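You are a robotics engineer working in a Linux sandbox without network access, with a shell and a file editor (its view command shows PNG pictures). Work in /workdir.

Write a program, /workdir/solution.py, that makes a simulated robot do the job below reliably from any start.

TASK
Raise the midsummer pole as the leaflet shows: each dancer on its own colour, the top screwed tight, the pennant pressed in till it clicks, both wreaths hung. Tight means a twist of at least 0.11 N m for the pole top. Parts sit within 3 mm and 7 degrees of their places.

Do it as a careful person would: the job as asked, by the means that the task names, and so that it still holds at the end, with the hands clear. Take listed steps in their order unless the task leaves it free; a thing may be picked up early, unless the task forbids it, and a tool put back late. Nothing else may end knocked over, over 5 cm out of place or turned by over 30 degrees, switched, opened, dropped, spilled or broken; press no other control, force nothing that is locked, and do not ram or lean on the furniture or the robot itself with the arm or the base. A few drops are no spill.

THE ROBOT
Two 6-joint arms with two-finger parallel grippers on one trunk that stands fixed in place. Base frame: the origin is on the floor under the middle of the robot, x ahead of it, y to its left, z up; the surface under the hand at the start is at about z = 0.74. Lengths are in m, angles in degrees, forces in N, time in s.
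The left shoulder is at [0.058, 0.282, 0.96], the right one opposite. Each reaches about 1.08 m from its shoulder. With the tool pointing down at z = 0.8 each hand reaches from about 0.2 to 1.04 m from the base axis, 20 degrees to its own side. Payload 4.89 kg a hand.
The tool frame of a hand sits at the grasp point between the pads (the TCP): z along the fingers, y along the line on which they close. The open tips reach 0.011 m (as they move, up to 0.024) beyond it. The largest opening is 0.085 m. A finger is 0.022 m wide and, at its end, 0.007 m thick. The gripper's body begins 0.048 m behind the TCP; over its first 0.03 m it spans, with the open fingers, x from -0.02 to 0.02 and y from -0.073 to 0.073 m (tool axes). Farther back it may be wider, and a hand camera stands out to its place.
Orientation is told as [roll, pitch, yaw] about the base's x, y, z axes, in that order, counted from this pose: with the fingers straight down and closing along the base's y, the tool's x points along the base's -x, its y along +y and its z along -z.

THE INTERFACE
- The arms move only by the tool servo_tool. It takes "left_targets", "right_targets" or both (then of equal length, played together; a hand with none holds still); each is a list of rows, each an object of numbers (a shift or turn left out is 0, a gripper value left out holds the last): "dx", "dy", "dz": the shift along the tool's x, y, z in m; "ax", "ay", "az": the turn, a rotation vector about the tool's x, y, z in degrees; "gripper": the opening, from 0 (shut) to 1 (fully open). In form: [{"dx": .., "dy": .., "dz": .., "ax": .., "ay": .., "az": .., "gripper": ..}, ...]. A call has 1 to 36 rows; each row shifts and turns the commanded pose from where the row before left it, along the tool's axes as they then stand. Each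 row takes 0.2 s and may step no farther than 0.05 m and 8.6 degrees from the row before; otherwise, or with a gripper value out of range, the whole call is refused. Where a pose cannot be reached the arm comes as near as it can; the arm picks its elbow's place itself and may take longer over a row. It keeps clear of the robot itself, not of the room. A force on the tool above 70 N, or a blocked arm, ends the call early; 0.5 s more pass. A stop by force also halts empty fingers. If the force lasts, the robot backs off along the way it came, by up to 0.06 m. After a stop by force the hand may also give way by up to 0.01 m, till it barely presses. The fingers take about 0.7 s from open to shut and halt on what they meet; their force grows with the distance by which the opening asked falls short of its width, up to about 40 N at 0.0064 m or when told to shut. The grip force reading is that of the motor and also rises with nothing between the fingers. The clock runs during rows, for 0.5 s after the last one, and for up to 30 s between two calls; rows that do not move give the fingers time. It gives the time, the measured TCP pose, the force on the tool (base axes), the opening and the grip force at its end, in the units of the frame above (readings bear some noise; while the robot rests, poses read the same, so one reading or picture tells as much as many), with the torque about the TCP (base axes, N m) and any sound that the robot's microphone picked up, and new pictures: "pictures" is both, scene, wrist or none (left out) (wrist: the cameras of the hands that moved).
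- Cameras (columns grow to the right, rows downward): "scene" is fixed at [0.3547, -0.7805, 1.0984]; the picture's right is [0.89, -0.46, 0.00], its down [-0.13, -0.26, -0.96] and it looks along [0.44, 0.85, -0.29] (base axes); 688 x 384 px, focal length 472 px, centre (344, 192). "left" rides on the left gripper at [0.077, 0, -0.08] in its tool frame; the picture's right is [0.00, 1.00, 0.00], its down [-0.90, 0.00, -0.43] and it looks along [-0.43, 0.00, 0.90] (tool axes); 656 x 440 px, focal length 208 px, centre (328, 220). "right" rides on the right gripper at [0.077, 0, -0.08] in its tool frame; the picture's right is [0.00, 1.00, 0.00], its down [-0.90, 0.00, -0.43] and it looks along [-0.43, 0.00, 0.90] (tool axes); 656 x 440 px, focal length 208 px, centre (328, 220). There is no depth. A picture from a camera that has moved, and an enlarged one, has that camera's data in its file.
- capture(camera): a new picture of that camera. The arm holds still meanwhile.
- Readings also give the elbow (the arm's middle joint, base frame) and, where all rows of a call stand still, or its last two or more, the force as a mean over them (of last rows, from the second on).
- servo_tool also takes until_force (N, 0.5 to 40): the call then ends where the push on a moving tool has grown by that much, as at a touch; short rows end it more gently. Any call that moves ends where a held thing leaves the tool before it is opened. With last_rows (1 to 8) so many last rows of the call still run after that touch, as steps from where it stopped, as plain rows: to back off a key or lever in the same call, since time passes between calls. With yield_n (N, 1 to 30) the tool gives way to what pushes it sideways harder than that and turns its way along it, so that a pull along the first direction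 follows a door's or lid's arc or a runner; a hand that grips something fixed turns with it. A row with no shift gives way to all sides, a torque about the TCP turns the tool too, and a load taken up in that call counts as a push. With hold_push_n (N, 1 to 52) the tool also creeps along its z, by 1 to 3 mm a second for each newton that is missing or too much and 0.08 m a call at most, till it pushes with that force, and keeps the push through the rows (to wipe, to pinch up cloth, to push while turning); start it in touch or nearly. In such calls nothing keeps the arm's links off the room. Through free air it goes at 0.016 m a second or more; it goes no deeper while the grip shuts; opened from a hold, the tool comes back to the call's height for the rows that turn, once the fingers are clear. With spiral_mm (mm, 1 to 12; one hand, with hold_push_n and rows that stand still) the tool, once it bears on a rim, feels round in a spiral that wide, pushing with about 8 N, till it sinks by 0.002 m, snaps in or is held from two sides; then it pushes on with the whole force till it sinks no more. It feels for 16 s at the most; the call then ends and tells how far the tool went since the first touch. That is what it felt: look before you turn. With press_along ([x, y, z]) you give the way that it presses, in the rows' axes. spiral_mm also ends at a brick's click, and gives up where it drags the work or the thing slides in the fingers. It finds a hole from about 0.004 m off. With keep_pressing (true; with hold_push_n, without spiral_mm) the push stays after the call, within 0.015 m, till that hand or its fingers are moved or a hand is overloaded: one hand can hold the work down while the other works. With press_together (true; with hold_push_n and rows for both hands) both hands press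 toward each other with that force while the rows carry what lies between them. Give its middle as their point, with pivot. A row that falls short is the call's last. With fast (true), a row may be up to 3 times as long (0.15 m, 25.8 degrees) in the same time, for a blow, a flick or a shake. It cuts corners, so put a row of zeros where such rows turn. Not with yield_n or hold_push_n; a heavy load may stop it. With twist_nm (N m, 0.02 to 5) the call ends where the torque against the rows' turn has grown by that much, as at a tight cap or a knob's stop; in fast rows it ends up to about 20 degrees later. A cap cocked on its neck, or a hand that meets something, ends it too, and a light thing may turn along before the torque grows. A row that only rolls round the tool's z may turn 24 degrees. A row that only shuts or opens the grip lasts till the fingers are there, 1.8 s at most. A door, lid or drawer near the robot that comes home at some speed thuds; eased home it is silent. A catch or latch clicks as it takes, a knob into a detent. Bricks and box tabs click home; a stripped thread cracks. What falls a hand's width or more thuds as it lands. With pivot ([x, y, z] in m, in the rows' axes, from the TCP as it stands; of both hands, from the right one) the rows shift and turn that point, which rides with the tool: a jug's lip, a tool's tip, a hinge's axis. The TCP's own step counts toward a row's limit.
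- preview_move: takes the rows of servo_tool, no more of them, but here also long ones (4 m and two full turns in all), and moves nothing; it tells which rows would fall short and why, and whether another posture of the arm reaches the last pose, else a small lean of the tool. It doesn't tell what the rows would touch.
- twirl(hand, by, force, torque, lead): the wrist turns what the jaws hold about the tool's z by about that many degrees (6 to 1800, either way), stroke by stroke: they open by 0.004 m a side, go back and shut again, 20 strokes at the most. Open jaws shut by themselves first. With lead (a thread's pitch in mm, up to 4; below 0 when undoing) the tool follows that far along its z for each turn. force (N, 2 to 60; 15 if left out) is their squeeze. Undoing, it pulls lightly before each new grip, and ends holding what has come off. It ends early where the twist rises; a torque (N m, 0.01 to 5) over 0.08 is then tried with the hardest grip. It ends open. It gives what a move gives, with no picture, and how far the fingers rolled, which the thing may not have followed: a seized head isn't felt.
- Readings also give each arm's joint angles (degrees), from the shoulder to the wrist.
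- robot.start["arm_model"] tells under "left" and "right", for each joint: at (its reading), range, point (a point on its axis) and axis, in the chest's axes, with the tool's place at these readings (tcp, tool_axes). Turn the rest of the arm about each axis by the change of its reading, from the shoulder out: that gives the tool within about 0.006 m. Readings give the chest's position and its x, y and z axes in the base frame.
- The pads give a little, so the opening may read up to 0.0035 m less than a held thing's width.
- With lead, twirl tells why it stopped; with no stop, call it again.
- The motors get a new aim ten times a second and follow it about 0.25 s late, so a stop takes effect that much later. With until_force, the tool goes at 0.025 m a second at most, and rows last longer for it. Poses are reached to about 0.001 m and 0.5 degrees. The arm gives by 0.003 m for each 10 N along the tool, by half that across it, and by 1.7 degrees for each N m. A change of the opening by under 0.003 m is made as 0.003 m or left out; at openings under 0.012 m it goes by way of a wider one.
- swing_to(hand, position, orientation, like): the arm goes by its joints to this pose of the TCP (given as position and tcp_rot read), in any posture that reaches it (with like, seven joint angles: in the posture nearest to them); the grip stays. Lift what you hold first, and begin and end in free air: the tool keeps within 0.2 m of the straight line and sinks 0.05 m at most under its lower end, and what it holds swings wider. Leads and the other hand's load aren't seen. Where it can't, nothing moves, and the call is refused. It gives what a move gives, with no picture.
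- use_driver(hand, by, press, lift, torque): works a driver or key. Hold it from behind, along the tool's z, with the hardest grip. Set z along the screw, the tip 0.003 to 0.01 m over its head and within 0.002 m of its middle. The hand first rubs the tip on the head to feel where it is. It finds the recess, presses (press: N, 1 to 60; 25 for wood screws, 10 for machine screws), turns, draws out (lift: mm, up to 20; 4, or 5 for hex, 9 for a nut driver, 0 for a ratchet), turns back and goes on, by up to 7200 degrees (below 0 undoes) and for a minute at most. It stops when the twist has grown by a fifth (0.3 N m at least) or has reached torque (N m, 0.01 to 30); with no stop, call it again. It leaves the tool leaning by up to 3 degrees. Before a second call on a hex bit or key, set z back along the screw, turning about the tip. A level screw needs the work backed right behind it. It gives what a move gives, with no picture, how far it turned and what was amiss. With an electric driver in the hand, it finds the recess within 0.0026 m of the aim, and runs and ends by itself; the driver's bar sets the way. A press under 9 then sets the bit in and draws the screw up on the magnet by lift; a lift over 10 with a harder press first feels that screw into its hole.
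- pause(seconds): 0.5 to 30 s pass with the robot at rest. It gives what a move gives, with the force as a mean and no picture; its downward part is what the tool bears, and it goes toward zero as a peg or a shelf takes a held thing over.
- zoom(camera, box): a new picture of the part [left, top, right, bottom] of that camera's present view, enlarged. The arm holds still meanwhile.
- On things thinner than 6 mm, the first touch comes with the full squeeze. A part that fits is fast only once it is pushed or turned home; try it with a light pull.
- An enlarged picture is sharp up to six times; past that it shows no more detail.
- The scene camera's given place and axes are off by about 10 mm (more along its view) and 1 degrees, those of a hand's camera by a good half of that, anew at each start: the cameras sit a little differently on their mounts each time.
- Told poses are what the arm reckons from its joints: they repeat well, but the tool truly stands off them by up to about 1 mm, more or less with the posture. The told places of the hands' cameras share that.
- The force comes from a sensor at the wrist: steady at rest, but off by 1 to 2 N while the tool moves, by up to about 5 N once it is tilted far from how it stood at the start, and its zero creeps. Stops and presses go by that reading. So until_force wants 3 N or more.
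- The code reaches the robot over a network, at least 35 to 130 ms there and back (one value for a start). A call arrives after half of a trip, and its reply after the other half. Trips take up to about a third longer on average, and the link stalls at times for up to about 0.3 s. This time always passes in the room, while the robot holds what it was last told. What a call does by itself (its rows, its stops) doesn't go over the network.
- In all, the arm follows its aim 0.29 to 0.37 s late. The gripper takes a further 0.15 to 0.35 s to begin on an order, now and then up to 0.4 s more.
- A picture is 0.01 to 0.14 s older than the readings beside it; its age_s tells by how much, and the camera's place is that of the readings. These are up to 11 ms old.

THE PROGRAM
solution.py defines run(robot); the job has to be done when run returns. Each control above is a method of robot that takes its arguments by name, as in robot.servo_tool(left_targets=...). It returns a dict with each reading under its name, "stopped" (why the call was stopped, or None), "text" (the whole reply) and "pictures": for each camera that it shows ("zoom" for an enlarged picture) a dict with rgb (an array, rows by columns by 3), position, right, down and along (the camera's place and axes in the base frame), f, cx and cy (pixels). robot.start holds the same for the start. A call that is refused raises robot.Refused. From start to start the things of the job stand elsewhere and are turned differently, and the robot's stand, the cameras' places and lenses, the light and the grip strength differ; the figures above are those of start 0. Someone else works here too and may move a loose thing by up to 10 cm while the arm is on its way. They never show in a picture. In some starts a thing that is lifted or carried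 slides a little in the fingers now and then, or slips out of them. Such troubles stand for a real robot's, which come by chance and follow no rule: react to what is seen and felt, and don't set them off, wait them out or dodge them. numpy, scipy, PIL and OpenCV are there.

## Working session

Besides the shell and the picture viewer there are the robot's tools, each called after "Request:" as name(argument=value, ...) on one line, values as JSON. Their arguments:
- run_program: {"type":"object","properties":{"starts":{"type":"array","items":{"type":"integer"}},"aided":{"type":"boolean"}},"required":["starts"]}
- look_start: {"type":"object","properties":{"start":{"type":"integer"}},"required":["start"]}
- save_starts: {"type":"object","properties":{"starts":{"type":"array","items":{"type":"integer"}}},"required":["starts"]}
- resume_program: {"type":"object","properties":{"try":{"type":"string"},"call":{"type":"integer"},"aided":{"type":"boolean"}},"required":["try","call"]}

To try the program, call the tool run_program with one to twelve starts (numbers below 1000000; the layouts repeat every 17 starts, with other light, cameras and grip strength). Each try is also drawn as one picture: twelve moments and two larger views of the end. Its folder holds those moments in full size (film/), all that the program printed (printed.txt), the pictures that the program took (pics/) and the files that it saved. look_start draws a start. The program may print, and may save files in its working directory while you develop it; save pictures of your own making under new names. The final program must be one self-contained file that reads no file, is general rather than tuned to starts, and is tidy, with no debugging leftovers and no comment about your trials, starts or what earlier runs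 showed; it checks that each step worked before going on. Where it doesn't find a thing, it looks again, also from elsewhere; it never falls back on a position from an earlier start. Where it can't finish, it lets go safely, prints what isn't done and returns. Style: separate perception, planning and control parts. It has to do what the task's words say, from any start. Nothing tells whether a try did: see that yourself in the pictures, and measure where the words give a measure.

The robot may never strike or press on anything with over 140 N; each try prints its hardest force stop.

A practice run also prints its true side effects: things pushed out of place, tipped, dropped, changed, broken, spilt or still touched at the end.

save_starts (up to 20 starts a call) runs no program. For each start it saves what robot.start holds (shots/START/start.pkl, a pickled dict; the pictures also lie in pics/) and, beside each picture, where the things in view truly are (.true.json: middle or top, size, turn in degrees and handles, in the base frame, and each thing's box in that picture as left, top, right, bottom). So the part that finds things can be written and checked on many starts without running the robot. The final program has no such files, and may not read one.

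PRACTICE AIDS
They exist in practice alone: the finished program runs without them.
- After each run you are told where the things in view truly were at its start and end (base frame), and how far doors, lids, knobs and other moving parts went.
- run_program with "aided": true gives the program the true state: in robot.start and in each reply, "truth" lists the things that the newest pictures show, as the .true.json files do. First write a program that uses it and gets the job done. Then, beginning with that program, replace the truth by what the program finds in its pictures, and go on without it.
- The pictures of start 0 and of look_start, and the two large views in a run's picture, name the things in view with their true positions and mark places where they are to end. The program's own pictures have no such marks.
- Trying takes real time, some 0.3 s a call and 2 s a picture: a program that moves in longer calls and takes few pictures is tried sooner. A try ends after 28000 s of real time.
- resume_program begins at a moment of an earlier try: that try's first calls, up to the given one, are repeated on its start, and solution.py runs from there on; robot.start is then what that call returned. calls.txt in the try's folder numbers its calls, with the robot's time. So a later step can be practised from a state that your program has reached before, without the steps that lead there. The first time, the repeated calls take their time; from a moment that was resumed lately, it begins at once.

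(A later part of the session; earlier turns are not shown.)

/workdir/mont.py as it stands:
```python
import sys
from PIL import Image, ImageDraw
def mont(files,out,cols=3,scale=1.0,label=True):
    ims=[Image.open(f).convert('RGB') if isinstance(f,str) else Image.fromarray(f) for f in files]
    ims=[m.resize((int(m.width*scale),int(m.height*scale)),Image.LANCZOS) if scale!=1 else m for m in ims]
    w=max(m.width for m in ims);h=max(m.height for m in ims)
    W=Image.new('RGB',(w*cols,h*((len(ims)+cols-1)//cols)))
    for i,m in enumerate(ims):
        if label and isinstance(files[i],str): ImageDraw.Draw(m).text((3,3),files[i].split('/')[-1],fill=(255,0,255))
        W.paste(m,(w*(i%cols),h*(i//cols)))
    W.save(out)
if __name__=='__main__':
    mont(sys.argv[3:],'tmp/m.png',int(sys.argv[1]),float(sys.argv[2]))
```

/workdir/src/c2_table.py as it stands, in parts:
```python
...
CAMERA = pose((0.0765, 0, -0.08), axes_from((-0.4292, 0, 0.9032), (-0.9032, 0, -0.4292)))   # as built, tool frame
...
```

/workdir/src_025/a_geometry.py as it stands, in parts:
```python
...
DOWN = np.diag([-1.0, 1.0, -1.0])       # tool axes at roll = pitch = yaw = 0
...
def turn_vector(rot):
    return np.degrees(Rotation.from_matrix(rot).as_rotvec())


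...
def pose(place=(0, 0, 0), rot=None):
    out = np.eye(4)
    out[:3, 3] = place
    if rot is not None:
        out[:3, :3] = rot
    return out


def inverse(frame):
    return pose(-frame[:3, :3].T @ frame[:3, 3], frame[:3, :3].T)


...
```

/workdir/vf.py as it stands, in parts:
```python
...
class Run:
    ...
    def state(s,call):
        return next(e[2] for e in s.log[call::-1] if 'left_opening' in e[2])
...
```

View /workdir/tmp/m.png

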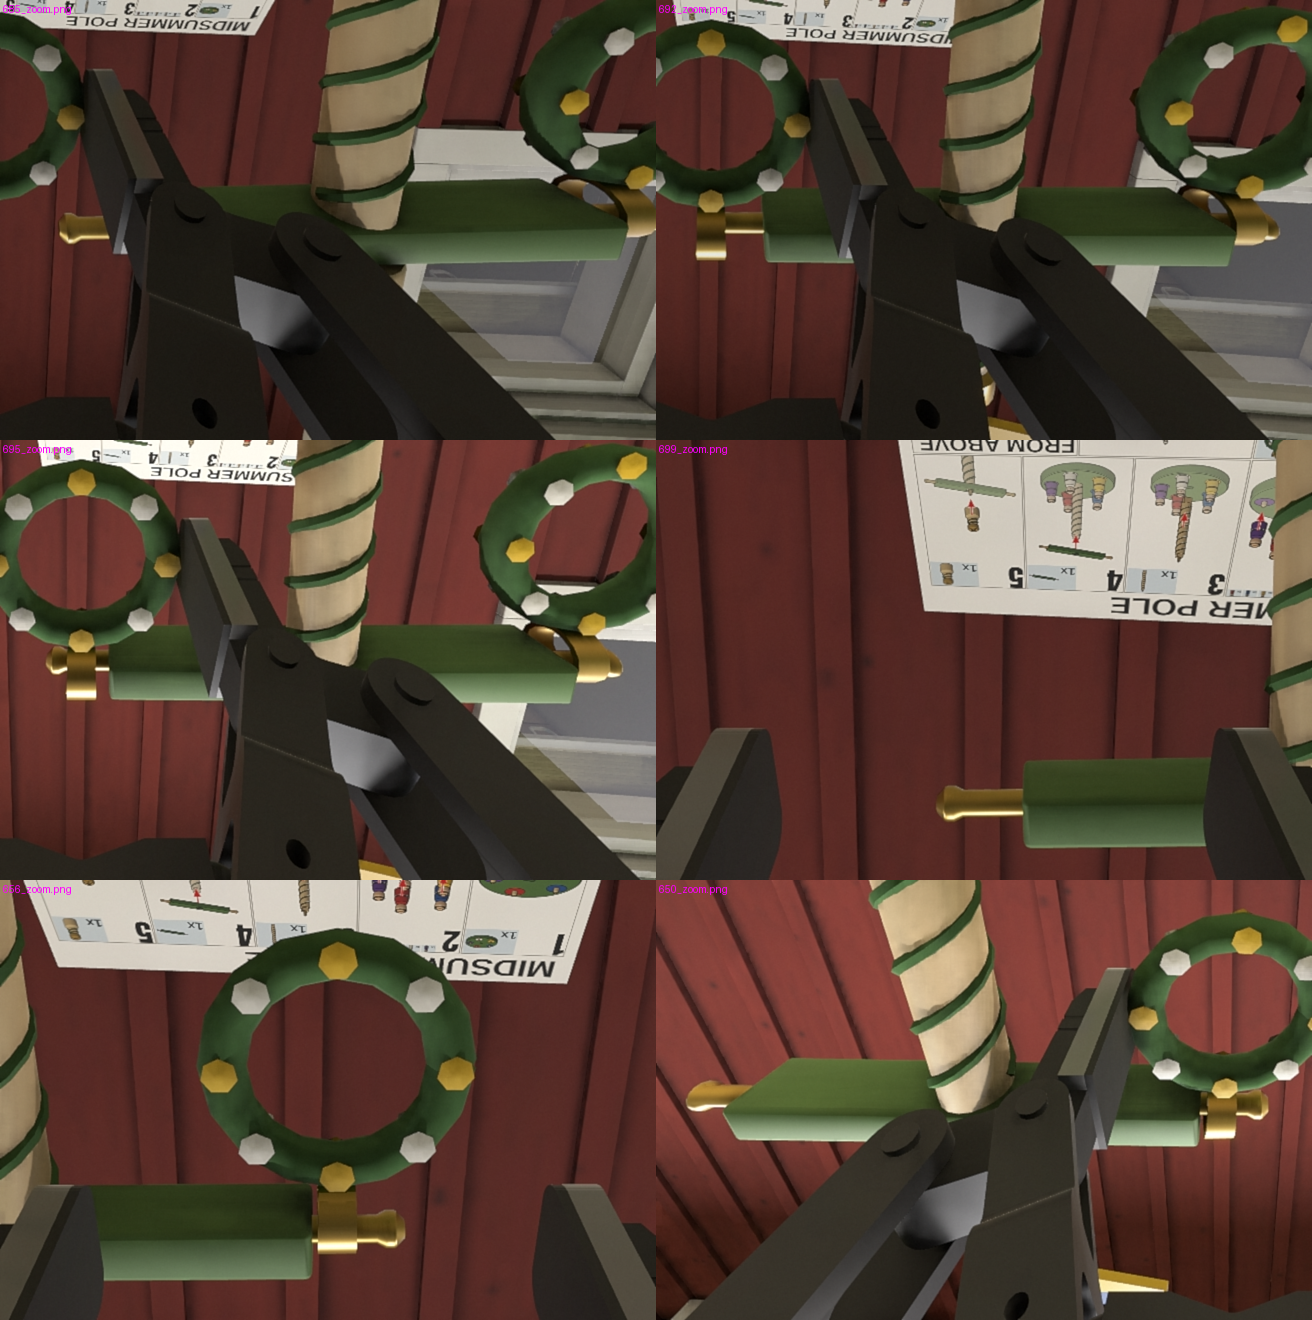

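```bash
cd /workdir && P=runs/026_start174/pics; Q=runs/026_start228/pics; for R in $P $Q; do ls $R | grep png | sort -n | awk -F_ '$1>480 && $1<720' | tr '\n' ' ' | sed 's/.png//g; s/_zoom//g'; echo; echo; done; cat src/d_vision.py | sed -n '/^def fit(/,/^def [a-z_]*(/p' 
```

```text
484 485 486 490 499 500_right 502 503_right 507 508_left 511 512_left 516 519 522 525 534 535_right 538 539_right 543 544_left 546 547_left 551 553 556 559 567 568_right 570 571 580 583 584_right 587 588_right 593 594_left 596 597_left 600 602 604 608 620 621_right 624 625_right 629 630_left 632 633_left 635 638 640 643 654 655_right 658 659_right 664 665_left 668 669_left 672 674 676 679 692 693_right 696 697_right 701 702_left 705 706_left 709 712 714 719 

523 524 525 532 541 542_right 544 545_right 549 550_left 552 553_left 558 560 563 566 575 576_right 579 580_right 585 586_left 588 589_left 592 594 597 600 610 611_right 613 614_right 617 618_left 620 621_left 624 626 628 631 641 642_right 645 646_right 649 650_left 652 653_left 657 659 661 664 675 676_right 679 680_right 683 684_left 686 687_left 691 694 696 700 701_right 704 705_right 709 710_left 712 713_left 717 718_right 

def fit(views, model, frame, spread, reaches=(0.006, 0.003, 0.0015, 0.0008, 0.0005), axes=np.eye(3), pivot=None,
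        spin=0.0):
    """Fits the model's pose to the views.

    spread says how far the pose may be off: three shifts (m) and three turns (degrees) along axes, about pivot.
    spin is a further turn about the model's own z."""
    pivot = apply(frame, model.centre) if pivot is None else pivot
    spread = np.maximum(np.r_[spread[:3], np.radians(spread[3:]), np.radians(spin)], 1e-7)
    change, now = np.zeros(7), frame
    for reach in reaches:
        matches = [(view, *match(view, model, now, reach)) for view in views]
        if sum(np.count_nonzero(found[-1]) for found in matches) < 8:
            return Fit(now, 0.0, 0.0)
        for _ in range(4):
            slopes, misses, merits, slack = [], [], [], []
            for view, points, edges, normals, merit in matches:
                world = apply(now, points)
                pixels, depths = view.project(world)
                pull = np.c_[normals, -(normals * (pixels - view.middle)).sum(axis=1) / view.f] @ view.camera[:3, :3].T
                slopes.append(np.c_[pull @ axes, np.cross(world - pivot - axes @ change[:3], pull) @ axes,
                                    np.cross(world - now[:3, 3], pull) @ now[:3, 2]])
                misses.append(((edges - pixels) * normals).sum(axis=1) * depths / view.f)
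                merits.append(merit)
                slack.append(np.maximum(0.4 * reach, 0.5 * depths / view.f))
            slopes, misses, merits, slack = map(np.concatenate, (slopes, misses, merits, slack))
            weights = merits / (1 + (misses / slack) ** 2) ** 2 / (2 * slack) ** 2
            normal = slopes.T @ (slopes * weights[:, None]) + np.diag(spread ** -2)
            change += np.linalg.solve(normal, slopes.T @ (weights * misses) - change / spread ** 2)
            now = shifted(turned(frame, turn(np.degrees(axes @ change[3:6])), pivot), axes @ change[:3])
            now = now @ pose(rot=turn(Z, np.degrees(change[6])))
    in_place = (merits > 0) & (np.abs(misses) < np.maximum(1.6 * slack, 0.0004))
    found = Fit(now, float(in_place.mean()), resemblance(views, model, now))
    leverage = (np.linalg.qr(np.vstack([slopes[:, :6], np.diag([0.1] * 3 + [0.003] * 3)]))[0][:-6] ** 2).sum(axis=1)
    found.proof = float(np.average(in_place, weights=leverage))
    return found


def resemblance(views, model, frame):
```

```bash
cd /workdir && P=runs/026_start174/pics; Q=runs/026_start228/pics; python mont.py 5 0.42 $(for n in 484 485 486 490 516 519 522 525 551 553 556 559 570 571 580 600 602 604 608 635 638 643 672 679 709; do echo $P/${n}_zoom.png; done) $(for n in 523 524 525 532 558 560 563 566 592 594 597 600 624 628 631 657 661 664 691 696; do echo $Q/${n}_zoom.png; done); sed -n 470,560p runs/026_start174/calls.txt | awk '{printf "%s:%s:%s ",$1,$2,substr($4,1,2)}'
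```

```text
470:1014.4:zo 471:1018.4:se 472:1019.5:se 473:1019.7:zo 474:1053.8:se 475:1055.2:se 476:1055.3:zo 477:1056.9:se 478:1059.1:se 479:1061.6:se 480:1067.1:se 481:1068.1:se 482:1070.8:se 483:1075.0:se 484:1075.2:zo 485:1075.3:ca 486:1079.0:se 487:1080.2:se 488:1080.3:zo 489:1080.4:ca 490:1084.7:se 491:1085.8:se 492:1089.4:se 493:1089.5:zo 494:1089.7:ca 495:1093.5:se 496:1093.6:zo 497:1093.7:ca 498:1103.9:se 499:1108.1:se 500:1109.3:se 501:1109.4:zo 502:1113.4:se 503:1113.5:zo 504:1117.6:se 505:1117.7:zo 506:1142.5:se 507:1143.9:se 508:1144.0:zo 509:1145.5:se 510:1149.0:se 511:1150.6:se 512:1152.2:se 513:1154.5:se 514:1162.6:se 515:1163.8:se 516:1163.9:zo 517:1165.4:ca 518:1167.3:se 519:1167.5:zo 520:1169.7:zo 521:1172.2:se 522:1173.3:se 523:1174.5:se 524:1175.6:se 525:1178.0:se 526:1179.4:se 527:1182.1:se 528:1182.3:zo 529:1186.5:se 530:1187.6:se 531:1187.8:zo 532:1187.9:ca 533:1191.5:se 534:1192.7:se 535:1192.8:zo 536:1193.0:ca 537:1197.2:se 538:1198.3:se 539:1202.0:se 540:1203.1:se 541:1203.2:zo 542:1203.4:ca 543:1207.2:se 544:1207.3:zo 545:1207.5:ca 546:1222.0:se 547:1223.2:se 548:1223.3:zo 549:1228.0:se 550:1228.1:zo 551:1233.7:se 552:1233.8:zo 553:1262.9:se 554:1264.5:se 555:1264.6:zo 556:1266.3:se 557:1268.5:se 558:1269.6:se 559:1272.3:se 560:1277.8:se 
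```

View /workdir/tmp/m.png

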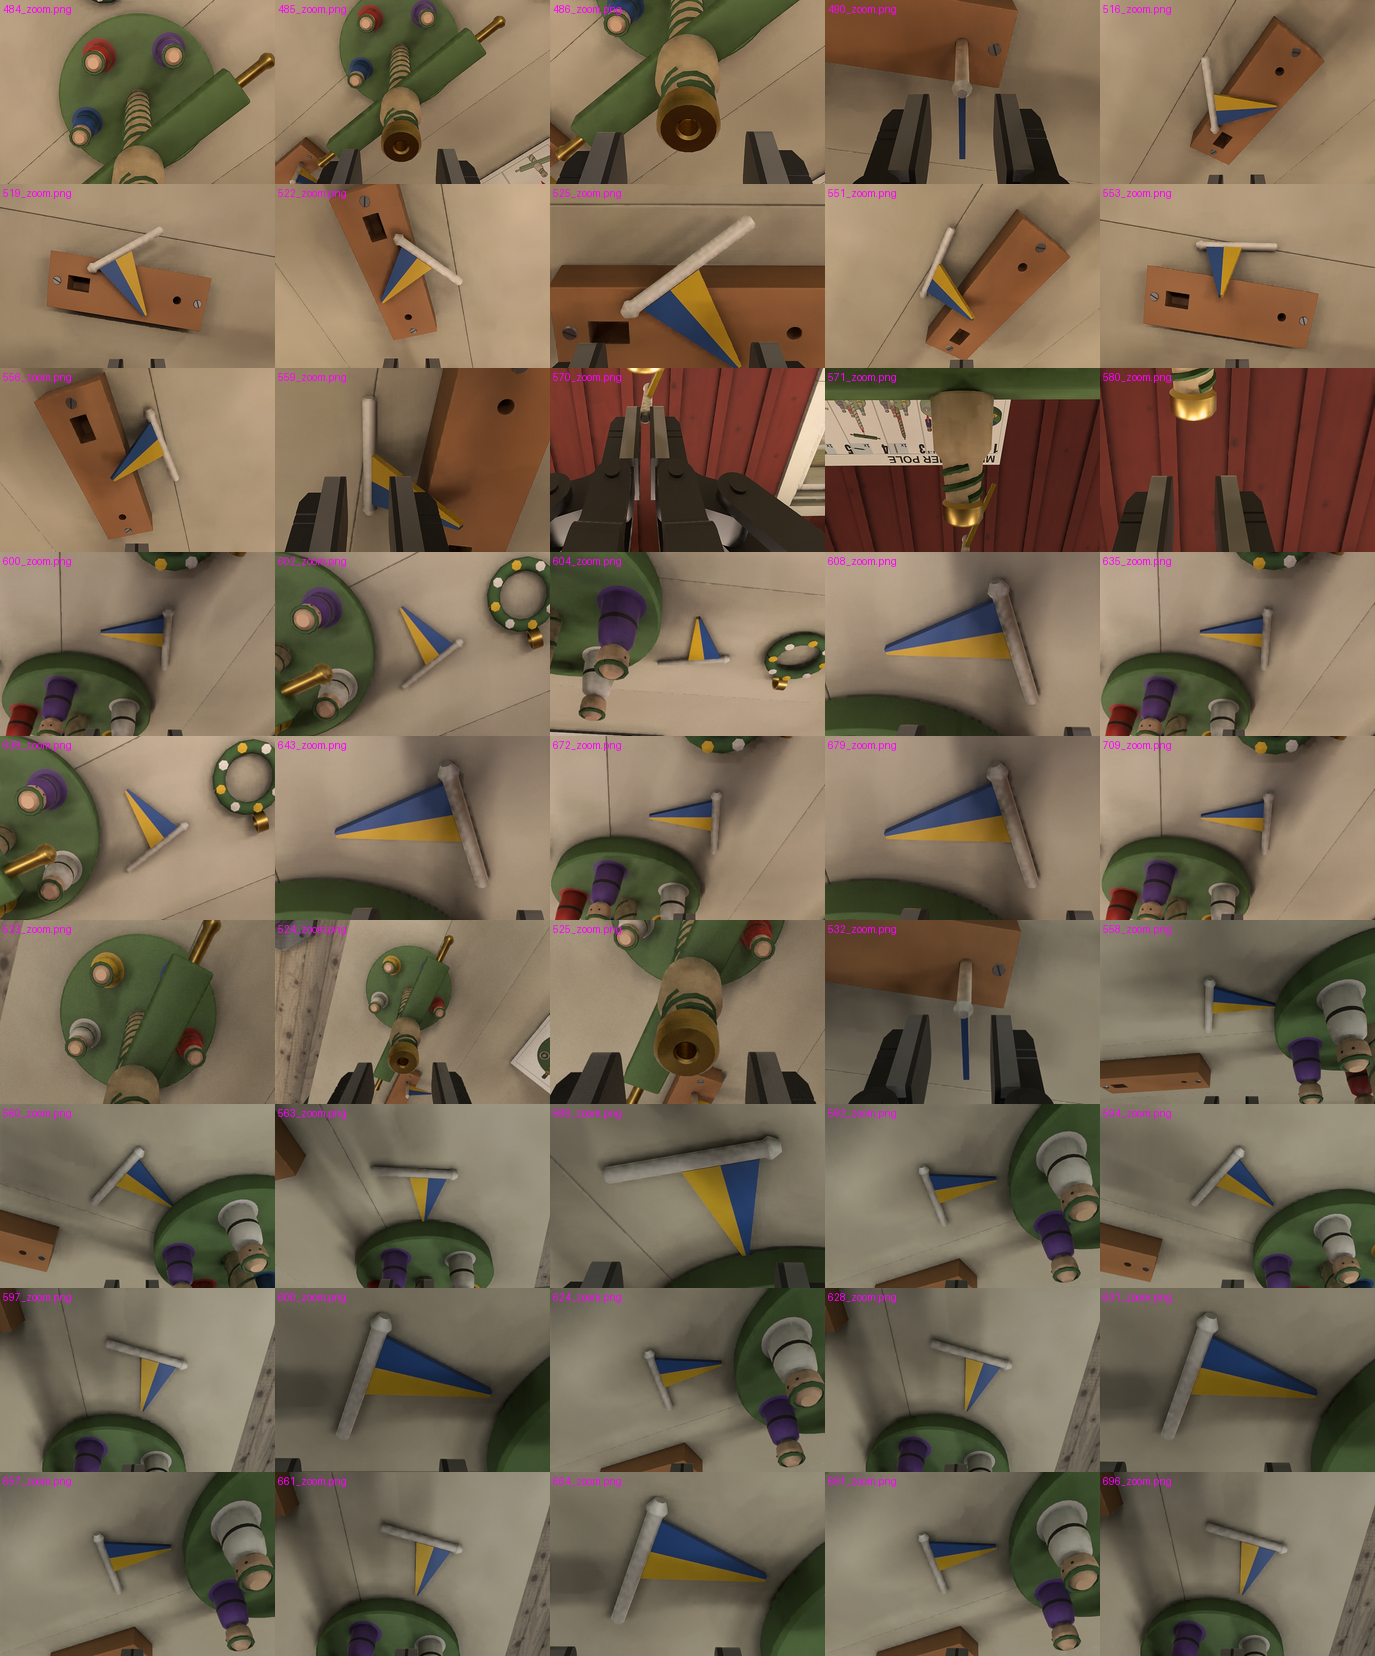

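```bash
cd /workdir && grep -h -A9 " drag " runs/025_start*/trace.txt runs/022_start*/trace.txt | grep -E " drag |feel|wipe|!!" | cut -c1-200; grep -l "slide_foot" runs/0{19,2}*/trace.txt | head -30 | tr '\n' ' '; grep -h -A3 "slide_foot" runs/0{19,2}*/trace.txt | grep "grasp" | awk '{print $5}' | sort | uniq -c
```

```text
 369  801.6   drag pennant drag(3.5 right [-20 -35 0] lean45)
 376  844.6     feel [-0.0 -0.0 -19.1] 3 0.002 -> 1 at[727.7 -108.5 769.5] F[0.4 1.0 2.1] M[-0.10 0.05 -0.06] w0.0
 377  847.7     wipe [-20.0 -34.6 0.0] ->  at[707.8 -142.8 766.0] F[0.0 0.9 1.2] M[-0.14 0.06 -0.08] w0.0
 404  900.3   drag pennant drag(3.8 right [-50 -42 0] lean45)
 410  940.1     feel [-0.0 -0.0 -19.0] 3 0.002 -> 1 at[725.0 -109.2 769.3] F[0.1 0.8 2.2] M[-0.12 0.05 -0.07] w0.0
 411  944.4     wipe [-49.8 -41.8 0.0] ->  at[674.4 -152.1 764.6] F[0.6 1.4 1.3] M[-0.19 0.15 -0.09] w0.0
 438  997.8   drag pennant drag(4.8 right [-45 -78 0] lean30)
 444 1040.0     feel [-0.0 -0.0 -20.6] 3 0.002 -> 1 at[728.1 -106.6 770.6] F[0.0 0.2 1.7] M[-0.05 0.03 -0.01] w0.0
 445 1045.5     wipe [-45.0 -77.9 0.0] ->  at[684.4 -185.0 765.2] F[-0.7 0.0 1.3] M[-0.03 -0.03 -0.01] w0.0
 471 1099.8   drag pennant drag(7.8 right [-33 -56 0] lean30)
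 477 1140.9     feel [-0.0 -0.0 -20.6] 3 0.002 -> 0 at[726.6 -106.6 765.2] F[0.6 0.5 3.3] M[-0.05 0.04 0.01] w0.0
 478 1145.2     wipe [-32.5 -56.3 0.0] ->  at[693.7 -163.3 765.3] F[0.7 2.0 3.3] M[0.00 -0.01 -0.02] w0.0
 468 1058.6   drag pennant drag(4.2 right [-69 -58 0] lean15)
 502 1188.3   drag pennant drag(7.8 right [-85 -31 0] lean15)
 533 1310.9   drag pennant drag(10.7 right [-50 -42 0] lean15)
 567 1439.6   drag pennant drag(13.3 right [-69 -58 0] lean15)
 503 1213.5   drag pennant drag(3.5 right [-61 -22 0] lean15)
 509 1248.9     feel [0.0 6.5 -24.1] 3 0.002 -> 1 at[728.7 -142.1 823.0] F[-0.6 -1.3 1.1] M[0.19 -0.11 -0.02] w0.0
 510 1253.3       !! ['heard: thud']
 510 1253.3     wipe [-61.1 -22.2 0.0] ->  at[667.4 -165.7 805.5] F[-1.0 -0.6 0.3] M[0.10 -0.15 -0.05] w0.0
 535 1309.9   drag pennant drag(3.8 right [-33 -56 0] lean15)
 541 1328.7     feel [6.5 0.0 -24.1] 3 0.002 -> 1 at[699.3 -143.5 770.9] F[0.2 -1.4 0.9] M[0.21 0.02 0.03] w0.0
 542 1333.1     wipe [-32.5 -56.3 0.0] ->  at[667.4 -199.3 765.4] F[0.5 0.0 2.6] M[0.27 -0.06 0.01] w0.0
 413  902.5   drag pennant drag(2.0 right [-38 14 0] lean0)
 419  920.3     feel [0.0 0.0 -25.0] 3 0.002 -> 1 at[707.6 -157.6 769.0] F[-0.1 -0.8 1.3] M[0.11 -0.03 0.02] w0.0
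 420  923.4     wipe [-37.6 13.7 0.0] ->  at[671.0 -144.5 767.0] F[1.5 -1.2 3.5] M[0.05 0.00 0.02] w0.0
 446  978.1   drag pennant drag(2.7 right [-10 -17 0] lean0)
 453  997.5     feel [0.0 0.0 -25.0] 3 0.002 -> 1 at[693.2 -151.3 768.9] F[-0.3 -0.7 1.0] M[0.07 -0.04 0.01] w0.0
 454  999.6     wipe [-10.0 -17.3 0.0] ->  at[683.3 -168.4 769.1] F[1.4 0.7 2.2] M[0.06 0.03 0.03] w0.0
runs/019_start18/trace.txt runs/019_start20/trace.txt runs/019_start22/trace.txt runs/019_start26/trace.txt runs/019_start30/trace.txt runs/019_start32/trace.txt runs/019_start41/trace.txt runs/019_start42/trace.txt runs/020_start1/trace.txt runs/020_start3/trace.txt runs/020_start5/trace.txt runs/020_start7/trace.txt runs/021_start0/trace.txt runs/021_start2/trace.txt runs/021_start4/trace.txt runs/021_start6/trace.txt runs/022_start10/trace.txt runs/022_start11/trace.txt runs/022_start12/trace.txt runs/022_start13/trace.txt runs/022_start8/trace.txt runs/022_start9/trace.txt runs/023_start12/trace.txt runs/024_start12/trace.txt runs/025_start10/trace.txt runs/025_start13/trace.txt runs/025_start9/trace.txt      25 foot
      2 pole
```

```bash
cd /workdir && for r in runs/019_* runs/025_*; do echo "== $r"; grep -E "insert|shaken|crossbar_shift" $r/trace.txt | awk '/insert/{on=1} on' | tail -14 | grep -v insert | awk '{$1="";$2="";print}' | cut -c1-120 | grep -E "shaken" | tail -8; done 2>/dev/null | head -90
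```

```text
== runs/019_start18
  ~ shaken crossbar sup 0.96/0.96 sc 0.93 at [718.9 21.5 911.7] d [0.7 0.6 -0.0] [-0.2 -0.3 -3.1]
  ~ shaken crossbar sup 0.55/0.60 sc 0.68 at [718.7 21.0 911.7] d [-0.3 -1.3 0.0] [0.2 0.0 -0.4]
  ~ shaken crossbar sup 0.73/0.74 sc 0.67 at [718.5 21.3 911.7] d [-0.1 0.3 0.0] [-0.2 0.0 0.4]
  ~ shaken crossbar sup 0.66/0.68 sc 0.67 at [718.6 21.7 911.7] d [-0.0 0.7 0.0] [-0.0 0.0 0.3]
  ~ shaken crossbar sup 0.86/0.76 sc 0.83 at [718.5 21.6 911.7] d [-0.2 0.6 -0.0] [-0.2 0.1 0.2]
  ~ shaken crossbar sup 0.86/0.79 sc 0.79 at [718.2 21.5 911.7] d [-0.3 -0.1 -0.0] [-0.0 0.1 0.3]
  ~ shaken crossbar sup 0.88/0.80 sc 0.76 at [718.2 21.4 911.7] d [-0.3 -0.2 0.0] [0.1 -0.0 0.1]
== runs/019_start20
  ~ shaken crossbar sup 0.66/0.59 sc 0.84 at [773.5 -48.7 910.8] d [-5.6 2.1 0.0] [-0.1 0.1 -0.8]
  ~ shaken crossbar sup 0.76/0.65 sc 0.85 at [773.6 -45.1 910.8] d [-2.1 -0.4 -0.0] [-0.2 0.0 -0.7]
  ~ shaken crossbar sup 0.67/0.63 sc 0.85 at [773.5 -45.2 910.8] d [4.9 -0.4 -0.0] [-0.2 0.0 -0.7]
  ~ shaken crossbar sup 0.59/0.56 sc 0.84 at [773.5 -48.7 910.8] d [8.3 2.1 -0.0] [-0.1 0.1 -0.8]
  ~ shaken crossbar sup 0.44/0.27 sc 0.69 at [773.1 -57.4 910.8] d [4.5 -0.5 -0.0] [-0.2 0.2 -0.6]
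  ~ shaken crossbar sup 0.29/0.21 sc 0.70 at [773.4 -57.0 910.8] d [-2.3 -0.1 -0.0] [-0.1 0.1 -0.6]
  ~ shaken crossbar sup 0.65/0.58 sc 0.79 at [773.5 -45.3 910.8] d [-0.1 -0.2 -0.0] [0.1 0.3 -0.4]
  ~ shaken crossbar sup 0.82/0.69 sc 0.75 at [773.0 -46.1 910.8] d [-0.6 -0.9 -0.0] [-0.4 0.3 0.1]
== runs/019_start22
  ~ shaken crossbar sup 0.92/0.95 sc 0.96 at [719.5 18.8 912.8] d [-0.9 0.6 -0.0] [0.1 -0.3 0.3]
  ~ shaken crossbar sup 0.64/0.72 sc 0.70 at [719.9 18.6 912.8] d [0.8 -0.4 0.0] [-0.2 0.0 -0.4]
  ~ shaken crossbar sup 0.72/0.72 sc 0.70 at [720.0 18.7 912.8] d [0.1 0.1 0.0] [0.1 -0.1 -0.0]
  ~ shaken crossbar sup 0.62/0.67 sc 0.68 at [719.5 18.8 912.8] d [-0.3 0.2 -0.0] [0.2 -0.0 0.2]
  ~ shaken crossbar sup 0.80/0.80 sc 0.80 at [720.0 19.3 912.8] d [0.1 0.7 -0.0] [-0.4 -0.1 0.6]
  ~ shaken crossbar sup 0.85/0.80 sc 0.82 at [720.3 19.2 912.8] d [0.3 -0.0 -0.0] [-0.3 -0.1 0.2]
  ~ shaken crossbar sup 0.74/0.73 sc 0.80 at [720.1 19.0 912.8] d [0.1 -0.2 -0.0] [-0.4 -0.1 0.2]
== runs/019_start26
  ~ shaken crossbar sup 0.94/0.92 sc 0.96 at [751.7 -0.7 911.6] d [0.1 0.3 -0.0] [-0.1 -0.2 0.7]
  ~ shaken crossbar sup 0.72/0.68 sc 0.72 at [752.0 -0.9 911.6] d [0.1 0.3 -0.0] [0.3 -0.1 -0.4]
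  ~ shaken crossbar sup 0.77/0.73 sc 0.72 at [752.3 -0.4 911.6] d [0.3 0.6 -0.0] [0.2 -0.1 -0.1]
  ~ shaken crossbar sup 0.77/0.73 sc 0.69 at [752.0 -0.5 911.6] d [0.0 0.4 -0.0] [0.2 0.1 0.1]
  ~ shaken crossbar sup 0.80/0.69 sc 0.75 at [752.2 0.3 911.6] d [2.9 0.0 -0.0] [-0.4 0.3 -0.1]
  ~ shaken crossbar sup 0.87/0.80 sc 0.75 at [752.3 0.6 911.6] d [0.2 0.3 -0.0] [-0.3 0.2 -0.0]
  ~ shaken crossbar sup 0.87/0.75 sc 0.74 at [751.6 0.1 911.6] d [-0.5 -0.2 -0.0] [-0.1 0.1 -0.2]
== runs/019_start30
  ~ shaken crossbar sup 0.94/0.96 sc 0.97 at [719.4 -0.5 912.4] d [0.3 0.1 -0.0] [-0.0 -0.2 0.2]
  ~ shaken crossbar sup 0.74/0.75 sc 0.71 at [719.4 -1.1 912.4] d [0.1 -0.6 0.0] [0.4 -0.1 -0.4]
  ~ shaken crossbar sup 0.76/0.74 sc 0.71 at [719.4 -1.1 912.4] d [0.1 -0.0 0.0] [0.1 -0.1 -0.0]
  ~ shaken crossbar sup 0.79/0.76 sc 0.69 at [718.9 -0.3 912.4] d [-0.5 0.8 -0.0] [0.0 0.0 0.3]
  ~ shaken crossbar sup 0.80/0.72 sc 0.81 at [718.6 -0.7 912.4] d [-0.8 0.4 -0.0] [-0.0 0.0 0.3]
  ~ shaken crossbar sup 0.82/0.79 sc 0.77 at [718.1 -0.8 912.4] d [-0.5 -0.1 -0.0] [-0.2 -0.1 -0.1]
  ~ shaken crossbar sup 0.87/0.81 sc 0.74 at [718.1 -0.9 912.4] d [-0.5 -0.2 -0.0] [-0.1 0.0 -0.0]
== runs/019_start32
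  ~ shaken crossbar sup 0.95/0.92 sc 0.93 at [723.7 22.3 911.9] d [0.4 0.3 0.0] [-0.1 0.0 -0.7]
  ~ shaken crossbar sup 1.00/1.00 sc 0.72 at [723.1 22.2 911.9] d [0.2 -0.2 -0.0] [0.1 0.2 -0.4]
  ~ shaken crossbar sup 0.90/0.85 sc 0.65 at [723.0 22.4 911.9] d [-0.1 0.2 0.0] [0.0 0.1 0.0]
  ~ shaken crossbar sup 0.86/0.78 sc 0.63 at [722.9 22.7 911.9] d [-0.1 0.5 -0.0] [0.3 0.1 -0.3]
  ~ shaken crossbar sup 0.86/0.78 sc 0.84 at [723.2 22.9 911.9] d [0.2 0.6 0.0] [-0.2 -0.2 0.5]
  ~ shaken crossbar sup 0.83/0.79 sc 0.79 at [723.1 22.3 911.9] d [-0.1 -0.6 -0.0] [-0.1 -0.1 -0.2]
  ~ shaken crossbar sup 0.94/0.93 sc 0.73 at [722.8 22.5 911.9] d [-0.4 -0.3 -0.0] [0.1 -0.0 -0.5]
== runs/019_start41
  ~ shaken crossbar sup 0.91/0.94 sc 0.93 at [740.5 -30.8 911.1] d [0.0 0.1 -0.0] [-0.0 -0.1 -2.8]
  ~ shaken crossbar sup 0.66/0.73 sc 0.71 at [740.4 -30.9 911.1] d [-0.1 -0.8 -0.0] [0.5 -0.1 -0.4]
  ~ shaken crossbar sup 0.79/0.82 sc 0.71 at [740.0 -30.5 911.1] d [-0.4 0.4 0.0] [0.0 -0.1 -0.0]
  ~ shaken crossbar sup 0.71/0.67 sc 0.70 at [740.1 -30.5 911.1] d [-0.3 0.4 0.0] [-0.0 -0.1 -0.1]
  ~ shaken crossbar sup 0.58/0.59 sc 0.83 at [739.9 -30.0 911.1] d [0.2 1.2 -0.0] [0.0 0.1 0.3]
  ~ shaken crossbar sup 0.79/0.76 sc 0.81 at [740.3 -30.2 911.1] d [0.4 -0.2 -0.0] [-0.6 0.0 0.7]
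  ~ shaken crossbar sup 0.92/0.88 sc 0.78 at [740.0 -30.5 911.1] d [0.1 -0.5 -0.0] [-0.6 0.2 0.3]
== runs/019_start42
  ~ shaken crossbar sup 0.97/0.96 sc 0.94 at [731.1 -12.0 912.5] d [-0.8 0.6 0.0] [-0.3 -0.4 -2.8]
  ~ shaken crossbar sup 0.89/0.90 sc 0.70 at [731.5 -12.1 912.5] d [1.1 0.1 0.0] [0.1 -0.3 -0.5]
  ~ shaken crossbar sup 0.90/0.87 sc 0.70 at [730.7 -12.1 912.5] d [-0.8 -0.0 0.0] [-0.3 -0.2 0.9]
  ~ shaken crossbar sup 0.91/0.90 sc 0.68 at [731.3 -11.5 912.5] d [-0.2 0.5 -0.0] [0.2 0.2 0.0]
  ~ shaken crossbar sup 0.94/0.94 sc 0.77 at [731.0 -11.8 912.5] d [-0.5 0.3 -0.0] [-0.1 -0.1 0.3]
  ~ shaken crossbar sup 0.89/0.87 sc 0.75 at [730.6 -12.0 912.5] d [-0.4 -0.1 0.0] [0.2 0.0 -0.2]
  ~ shaken crossbar sup 0.86/0.82 sc 0.73 at [730.4 -12.2 912.5] d [-0.6 -0.4 0.0] [0.1 -0.0 -0.2]
== runs/025_start10
  ~ shaken crossbar sup 0.85/0.74 sc 0.69 at [749.3 0.0 908.1] d [-1.8 -0.3 -0.0] [0.1 0.1 1.7]
  ~ shaken crossbar sup 0.79/0.73 sc 0.72 at [749.7 -0.1 908.4] d [0.4 -0.1 0.3] [0.2 0.0 -0.5]
  ~ shaken crossbar sup 0.80/0.77 sc 0.68 at [749.1 -0.2 908.2] d [-0.2 -0.2 0.2] [0.1 0.0 0.0]
  ~ shaken crossbar sup 0.92/0.89 sc 0.84 at [750.0 -0.0 909.3] d [2.5 -0.1 1.3] [0.2 -0.4 -0.2]
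  ~ shaken crossbar sup 0.86/0.84 sc 0.81 at [750.5 -0.4 909.6] d [0.5 -0.4 0.3] [-0.2 -0.3 0.2]
  ~ shaken crossbar sup 0.92/0.87 sc 0.77 at [749.3 -0.5 909.0] d [-0.7 -0.5 -0.4] [0.2 -0.2 -0.6]
== runs/025_start13
  ~ shaken crossbar sup 0.82/0.75 sc 0.69 at [719.3 -0.3 911.3] d [-0.8 -0.3 0.2] [0.2 0.0 -0.0]
  ~ shaken crossbar sup 0.89/0.85 sc 0.72 at [719.5 -0.6 911.3] d [0.2 -0.2 0.0] [0.1 -0.1 -0.1]
  ~ shaken crossbar sup 0.86/0.83 sc 0.70 at [719.1 -0.2 911.3] d [-0.2 0.1 0.0] [-0.0 -0.0 0.0]
  ~ shaken crossbar sup 0.97/0.91 sc 0.83 at [719.5 -0.3 911.6] d [1.3 -0.3 0.3] [0.1 -0.3 0.1]
  ~ shaken crossbar sup 0.94/0.87 sc 0.80 at [719.5 -0.3 911.5] d [-0.1 0.0 -0.1] [-0.1 0.1 0.1]
  ~ shaken crossbar sup 0.91/0.85 sc 0.79 at [719.1 -0.7 911.3] d [-0.5 -0.4 -0.2] [0.1 -0.1 -0.1]
== runs/025_start9
  ~ shaken crossbar sup 0.81/0.74 sc 0.70 at [751.2 -3.0 911.3] d [-0.4 -0.2 0.4] [0.2 0.0 1.6]
  ~ shaken crossbar sup 0.80/0.76 sc 0.71 at [751.2 -2.3 911.3] d [0.0 0.7 -0.0] [0.2 -0.0 -0.3]
  ~ shaken crossbar sup 0.87/0.84 sc 0.68 at [750.6 -2.4 911.2] d [-0.6 0.7 -0.2] [0.0 -0.0 0.1]
  ~ shaken crossbar sup 0.95/0.95 sc 0.82 at [751.3 -2.2 911.3] d [0.1 0.8 -0.1] [0.1 -0.0 -0.1]
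  ~ shaken crossbar sup 0.93/0.86 sc 0.75 at [750.8 -2.2 911.1] d [-0.5 0.0 -0.1] [-0.1 -0.1 0.2]
  ~ shaken crossbar sup 0.92/0.84 sc 0.75 at [750.5 -2.6 910.8] d [-0.8 -0.4 -0.5] [-0.1 -0.2 0.1]
```

```bash
cd /workdir && export OMP_NUM_THREADS=1 OPENBLAS_NUM_THREADS=1 && cat src/b_mesh.py | sed -n '/^class Model/,$p'; sed -n '/^class View/,/^def fit(/p' src/d_vision.py; python - <<'E'
from vf import *
R=Run('025_start10')
for c,(name,k,out) in enumerate(R.log):
    if name=='zoom' and k['camera']=='right' and c%7==0:
        p=out['pictures']['zoom']; st=R.state(c)
        tool=pose(st['right_position'],Rotation.from_euler('xyz',st['right_tcp_rot'],degrees=True).as_matrix()@DOWN)
        cam=pose(p['position'],np.c_[p['right'],p['down'],p['along']]); d=inverse(CAMERA)@inverse(tool)@cam
        print(c,d[:3,3]*1e3,turn_vector(d[:3,:3]))
E
ls runs/026_start264/pics | grep png | sort -n | head -40 | tr '\n' ' '
```

```text
class Model:
    """A mesh with its edges, and points spread over its surface."""

    def __init__(self, *pieces):
        points, faces, paints = [], [], []
        for piece_points, piece_faces, piece_paints in pieces:
            _, first, same = np.unique(np.round(piece_points, 5) + 0.0, axis=0, return_index=True, return_inverse=True)
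            order = np.argsort(first)
            merged = np.argsort(order)[same.ravel()][piece_faces]
            whole = (merged != np.roll(merged, 1, axis=1)).all(axis=1)
            faces.append(merged[whole] + sum(map(len, points)))
            paints.append(piece_paints[whole])
            points.append(piece_points[first[order]] * MM)
        self.points, self.faces, self.paints = np.vstack(points), np.vstack(faces), np.concatenate(paints)
        corners = self.points[self.faces]
        normals = np.cross(corners[:, 1] - corners[:, 0], corners[:, 2] - corners[:, 0])
        self.areas = np.linalg.norm(normals, axis=1) / 2
        self.normals = normals / np.maximum(2 * self.areas, 1e-15)[:, None]
        self.middles = corners.mean(axis=1)
        self.centre = (self.points.min(axis=0) + self.points.max(axis=0)) / 2
        self.radius = np.linalg.norm(self.points - self.centre, axis=1).max()
        sharing = {}
        for index, face in enumerate(self.faces):
            for a, b in zip(face, np.roll(face, 1)):
                sharing.setdefault((min(a, b), max(a, b)), []).append(index)
        self.edges = np.array(list(sharing))
        self.edge_faces = np.array([(pair[0], pair[-1]) for pair in sharing.values()])
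        self.spots, self.spot_faces = self.spread(700)
        self.cloud = self.spread(int(np.clip(self.areas.sum() / 0.0035 ** 2, 100, 1500)))[0]
        self.grain = 0.35 * np.sqrt(self.areas.sum() / len(self.cloud))

    def spread(self, count):
        """Points spread evenly over the surface, and the faces they lie on."""
        steps = (np.arange(count) + 0.5) / count
        faces = np.searchsorted(np.cumsum(self.areas) / self.areas.sum(), steps)
        u, v = np.sqrt((np.arange(count) * 0.754877) % 1), (np.arange(count) * 0.569840) % 1
        weights = np.c_[1 - u, u * (1 - v), u * v]
        return np.einsum("nk,nkd->nd", weights, self.points[self.faces[faces]]), faces

class View:
    """A picture with the pose of the camera that took it."""

    def __init__(self, picture, camera, table_colour):
        self.rgb = np.asarray(picture["rgb"], np.float32)[..., :3] / np.asarray(table_colour, np.float32)
        self.rgb /= exposure(self.rgb)
        self.f = picture["f"]
        self.middle = np.array([picture["cx"], picture["cy"]])
        self.size = np.array(self.rgb.shape[1::-1])
        self.camera = camera
        self.side, self.tool = None, None       # the hand that bears the camera, and its pose
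        self.in_hand = []           # (model, pose) of its fingers and of what they hold
        self.screens = []           # (model, pose) of all things that may hide what is sought
        self.gloom = 0.0            # how much darker than in the open what is sought may be (log)
        self.blurred, self.tints, self.explained = {}, None, set()

    @property
    def eye(self):
        return self.camera[:3, 3]

    def project(self, points):
        """Pixels and depths of points in the base frame."""
        local = (np.asarray(points) - self.eye) @ self.camera[:3, :3]
        return self.f * local[..., :2] / np.maximum(local[..., 2:], 1e-3) + self.middle, local[..., 2]

    def rays(self, pixels):
        flat = (np.asarray(pixels, float) - self.middle) / self.f
        return np.concatenate([flat, np.ones_like(flat[..., :1])], axis=-1) @ self.camera[:3, :3].T

    def on_level(self, pixels, height):
        """Where the rays through pixels meet a level plane."""
        rays = self.rays(pixels)
        return self.eye + rays * ((height - self.eye[2]) / np.minimum(rays[..., 2:], -1e-3))

    def within(self, pixels, margin=1.0):
        return ((pixels > margin) & (pixels < self.size - margin)).all(axis=-1)

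    def colours(self, pixels, blur=0.0):
        blur = round(blur * 2) / 2
        if blur not in self.blurred:
            self.blurred[blur] = cv2.GaussianBlur(self.rgb, (0, 0), blur) if blur else self.rgb
        image = self.blurred[blur]
        spot = np.clip(pixels - 0.5, 0, self.size - 1.001)
        col, row = spot[..., 0].astype(int), spot[..., 1].astype(int)
        u, v = (spot[..., 0] - col)[..., None], (spot[..., 1] - row)[..., None]
        return ((image[row, col] * (1 - u) + image[row, col + 1] * u) * (1 - v)
                + (image[row + 1, col] * (1 - u) + image[row + 1, col + 1] * u) * v)


def cast(view, things, pixels):
    """Depth and paint of the nearest of the posed models at each pixel (inf and -1 where there is none)."""
    depths, paints = np.full(len(pixels), np.inf), np.full(len(pixels), -1)
    for model, frame in things:
        spots, depth = view.project(apply(frame, model.points))
        if not len(pixels) or (spots.min(0) > pixels.max(0)).any() or (spots.max(0) < pixels.min(0)).any():
            continue
        facing = ((apply(inverse(frame), view.eye) - model.middles) * model.normals).sum(axis=1) > 0
        shown = np.flatnonzero(facing & (depth[model.faces] > 0.004).all(axis=1))
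        corners = spots[model.faces[shown]]
        low, high = corners.min(axis=1), corners.max(axis=1)
        u, v = pixels[:, :1], pixels[:, 1:]
        pixel, face = np.nonzero((u >= low[:, 0]) & (u <= high[:, 0]) & (v >= low[:, 1]) & (v <= high[:, 1]))
        to = corners[face] - pixels[pixel, None]
        ahead, behind = np.roll(to, -1, axis=1), np.roll(to, 1, axis=1)
        shares = ahead[..., 0] * behind[..., 1] - ahead[..., 1] * behind[..., 0]
        total = shares.sum(axis=1, keepdims=True)
        shares = shares / np.where(np.abs(total) < 1e-9, np.nan, total)
        hit = (shares >= -1e-6).all(axis=1)
        pixel, face = pixel[hit], shown[face[hit]]
        found = 1 / (shares[hit] / depth[model.faces[face]]).sum(axis=1)
        nearer = np.flatnonzero(found < depths[pixel])
        nearer = nearer[np.argsort(-found[nearer])]
        depths[pixel[nearer]], paints[pixel[nearer]] = found[nearer], model.paints[face[nearer]]
    return depths, paints


def outline(view, model, frame, count=260):
    """Visible points on the model's outlines and colour borders.

    Gives the points (model frame), their pixels, the outward normals there and the paints within and without."""
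    facing = ((apply(inverse(frame), view.eye) - model.middles) * model.normals).sum(axis=1) > 0
    one, other = model.edge_faces.T
    border = facing[one] & facing[other] & ((model.paints[one] != model.paints[other]) | (one == other))
    edges = np.flatnonzero((facing[one] != facing[other]) | border)
    ends = model.points[model.edges[edges]]
    spots, _ = view.project(apply(frame, ends))
    along = spots[:, 1] - spots[:, 0]
    lengths = np.linalg.norm(along, axis=1) * view.within(spots, -0.5 * view.size.max()).any(axis=1) + 1e-9
    count = int(np.clip(lengths.sum() / 2, 1, count))
    marks = (np.arange(count) + 0.5) / count * lengths.sum()
    which = np.searchsorted(np.cumsum(lengths), marks)
    share = 1 - (np.cumsum(lengths)[which] - marks) / lengths[which]
    points = ends[which, 0] + share[:, None] * (ends[which, 1] - ends[which, 0])
    pixels, depths = view.project(apply(frame, points))
    normals = along[which, ::-1] * [1, -1] / lengths[which, None]
    step = 0.00035 * view.f / np.maximum(depths, 0.01)[:, None] * normals
    hits, paints = cast(view, [(model, frame)], np.vstack([pixels - step, pixels + step]))
    hits, paints = hits.reshape(2, -1), paints.reshape(2, -1)
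    flip = np.abs(hits[1] - depths) < np.abs(hits[0] - depths)
    normals[flip] *= -1
    inner, outer = np.where(flip, paints[::-1], paints)
    good = (inner != outer) & (inner >= 0) & (hits.min(axis=0) > depths - 0.004) & view.within(pixels, 3)
    good &= (inner != PAINT["hidden"]) & (outer != PAINT["hidden"]) & (depths > 0.02)
    if view.screens:
        around = np.vstack([pixels + 0.0015 * view.f / np.maximum(depths, 0.01)[:, None] * way
                            for way in ((1, 0), (-1, 0), (0, 1), (0, -1))])
        good &= cast(view, view.screens, around)[0].reshape(4, -1).min(axis=0) > depths + 0.004
    return points[good], pixels[good], normals[good], inner[good], outer[good]


def find_edges(view, pixels, normals, inner, outer, reach):
    """Seeks, along each normal, the step between the two paints. Gives offsets (px) and their merits."""
    stride = max(0.5, reach / 12)
    side = 5 if stride < 0.75 else 3
    count = int(np.ceil(reach / stride)) + side
    offsets = np.arange(-count, count + 1) * stride
    spots = pixels[:, None] + offsets[None, :, None] * normals[:, None]
    tangents = (normals[:, ::-1] * [1, -1])[:, None] * max(1.0, stride)
    profile = sum(view.colours(spots + way * tangents, 0.5 * stride if stride > 1 else 0) for way in (-1, 0, 1)) / 3
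    windows = np.lib.stride_tricks.sliding_window_view(profile, 2 * side + 1, axis=1)
    before, after = windows[..., :side // 2 + 1].mean(axis=-1), windows[..., -(side // 2 + 1):].mean(axis=-1)
    shade_in, shade_out = shade_of(before), shade_of(after)
    contrast = np.linalg.norm((shade_in - shade_out) * [2.5, 2.5, 1.0], axis=-1)
    across = unit_rows(before - after)
    slope = ((windows[..., side - 1] - windows[..., side + 1]) * across).sum(axis=-1)
    merit = likeness(shade_in, inner[:, None], view.gloom) * (1.3 - likeness(shade_out, inner[:, None], view.gloom))
    merit *= np.where(outer[:, None] < 0, 1.0, likeness(shade_out, outer[:, None], view.gloom))
    merit *= contrast / (contrast + 0.35) * view.within(spots[:, side:-side])
    centres = offsets[side:-side]
    sharp = np.sqrt(np.clip(slope / np.maximum(np.linalg.norm(before - after, axis=-1), 0.08), 0, 1))
    best = np.argmax(merit * sharp * np.exp(-0.5 * (centres / reach) ** 2), axis=1)
    rows = np.arange(len(best))
    fall = -np.diff(np.einsum("nck,nc->nk", windows[rows, best], across[rows, best]), axis=1)
    fall = np.maximum(fall - 0.3 * fall.max(axis=1, keepdims=True), 0) + 1e-9
    fine = (fall * (np.arange(2 * side) - side + 0.5)).sum(axis=1) / fall.sum(axis=1) * stride
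    return centres[best] + fine, merit[rows, best]


def unit_rows(vectors):
    return vectors / np.maximum(np.linalg.norm(vectors, axis=-1, keepdims=True), 1e-9)


def match(view, model, frame, reach):
    """Model points, the edge pixels found for them within reach (m), normals and merits."""
    points, pixels, normals, inner, outer = outline(view, model, frame)
    if not len(points):
        return points, pixels, normals, np.zeros(0)
    scale = view.f / max(view.project(apply(frame, points))[1].mean(), 0.02)
    offsets, merits = find_edges(view, pixels, normals, inner, outer, max(1.5, reach * scale))
    return points, pixels + offsets[:, None] * normals, normals, np.where(merits > 0.08, merits, 0)


class Fit:
    """A model's pose, the share of its outline that was found in place, and how much the pictures resemble it."""

    def __init__(self, frame, support, score):
        self.frame, self.support, self.score = frame, support, score
        self.proof = 0.0        # the support, with each point of the outline counted by how much it tells
        self.facing = None      # of a dancer: the heading in which it looks


def fit(views, model, frame, spread, reaches=(0.006, 0.003, 0.0015, 0.0008, 0.0005), axes=np.eye(3), pivot=None,
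35 [-0.8  -0.18 -0.07] [-0.02  0.07  0.1 ]
42 [ 0.31 -0.22  0.17] [-0.03 -0.06  0.  ]
203 [ 0.12 -0.18  0.06] [-0.   -0.05  0.04]
238 [-0.38 -0.04 -0.5 ] [-0.09 -0.01  0.06]
273 [ 0.   -0.69 -0.57] [-0.09 -0.02  0.04]
364 [-0.41  0.01 -0.16] [-0.09  0.06  0.13]
385 [-0.36 -0.31  0.54] [-0.02 -0.1   0.  ]
413 [-0.   -0.1  -0.12] [0.01 0.07 0.03]
000_left.png 000_right.png 000_scene.png 001_left.png 002_right.png 006_zoom.png 007_right.png 009_zoom.png 010_right.png 014_zoom.png 015_left.png 018_zoom.png 019_left.png 022_zoom.png 025_zoom.png 028_zoom.png 031_zoom.png 034_zoom.png 037_zoom.png 040_zoom.png 045_zoom.png 048_zoom.png 051_zoom.png 054_zoom.png 057_zoom.png 060_zoom.png 062_zoom.png 069_zoom.png 078_zoom.png 081_zoom.png 088_zoom.png 089_zoom.png 092_zoom.png 093_zoom.png 102_zoom.png 103_zoom.png 106_zoom.png 118_zoom.png 121_zoom.png 123_zoom.png 
```

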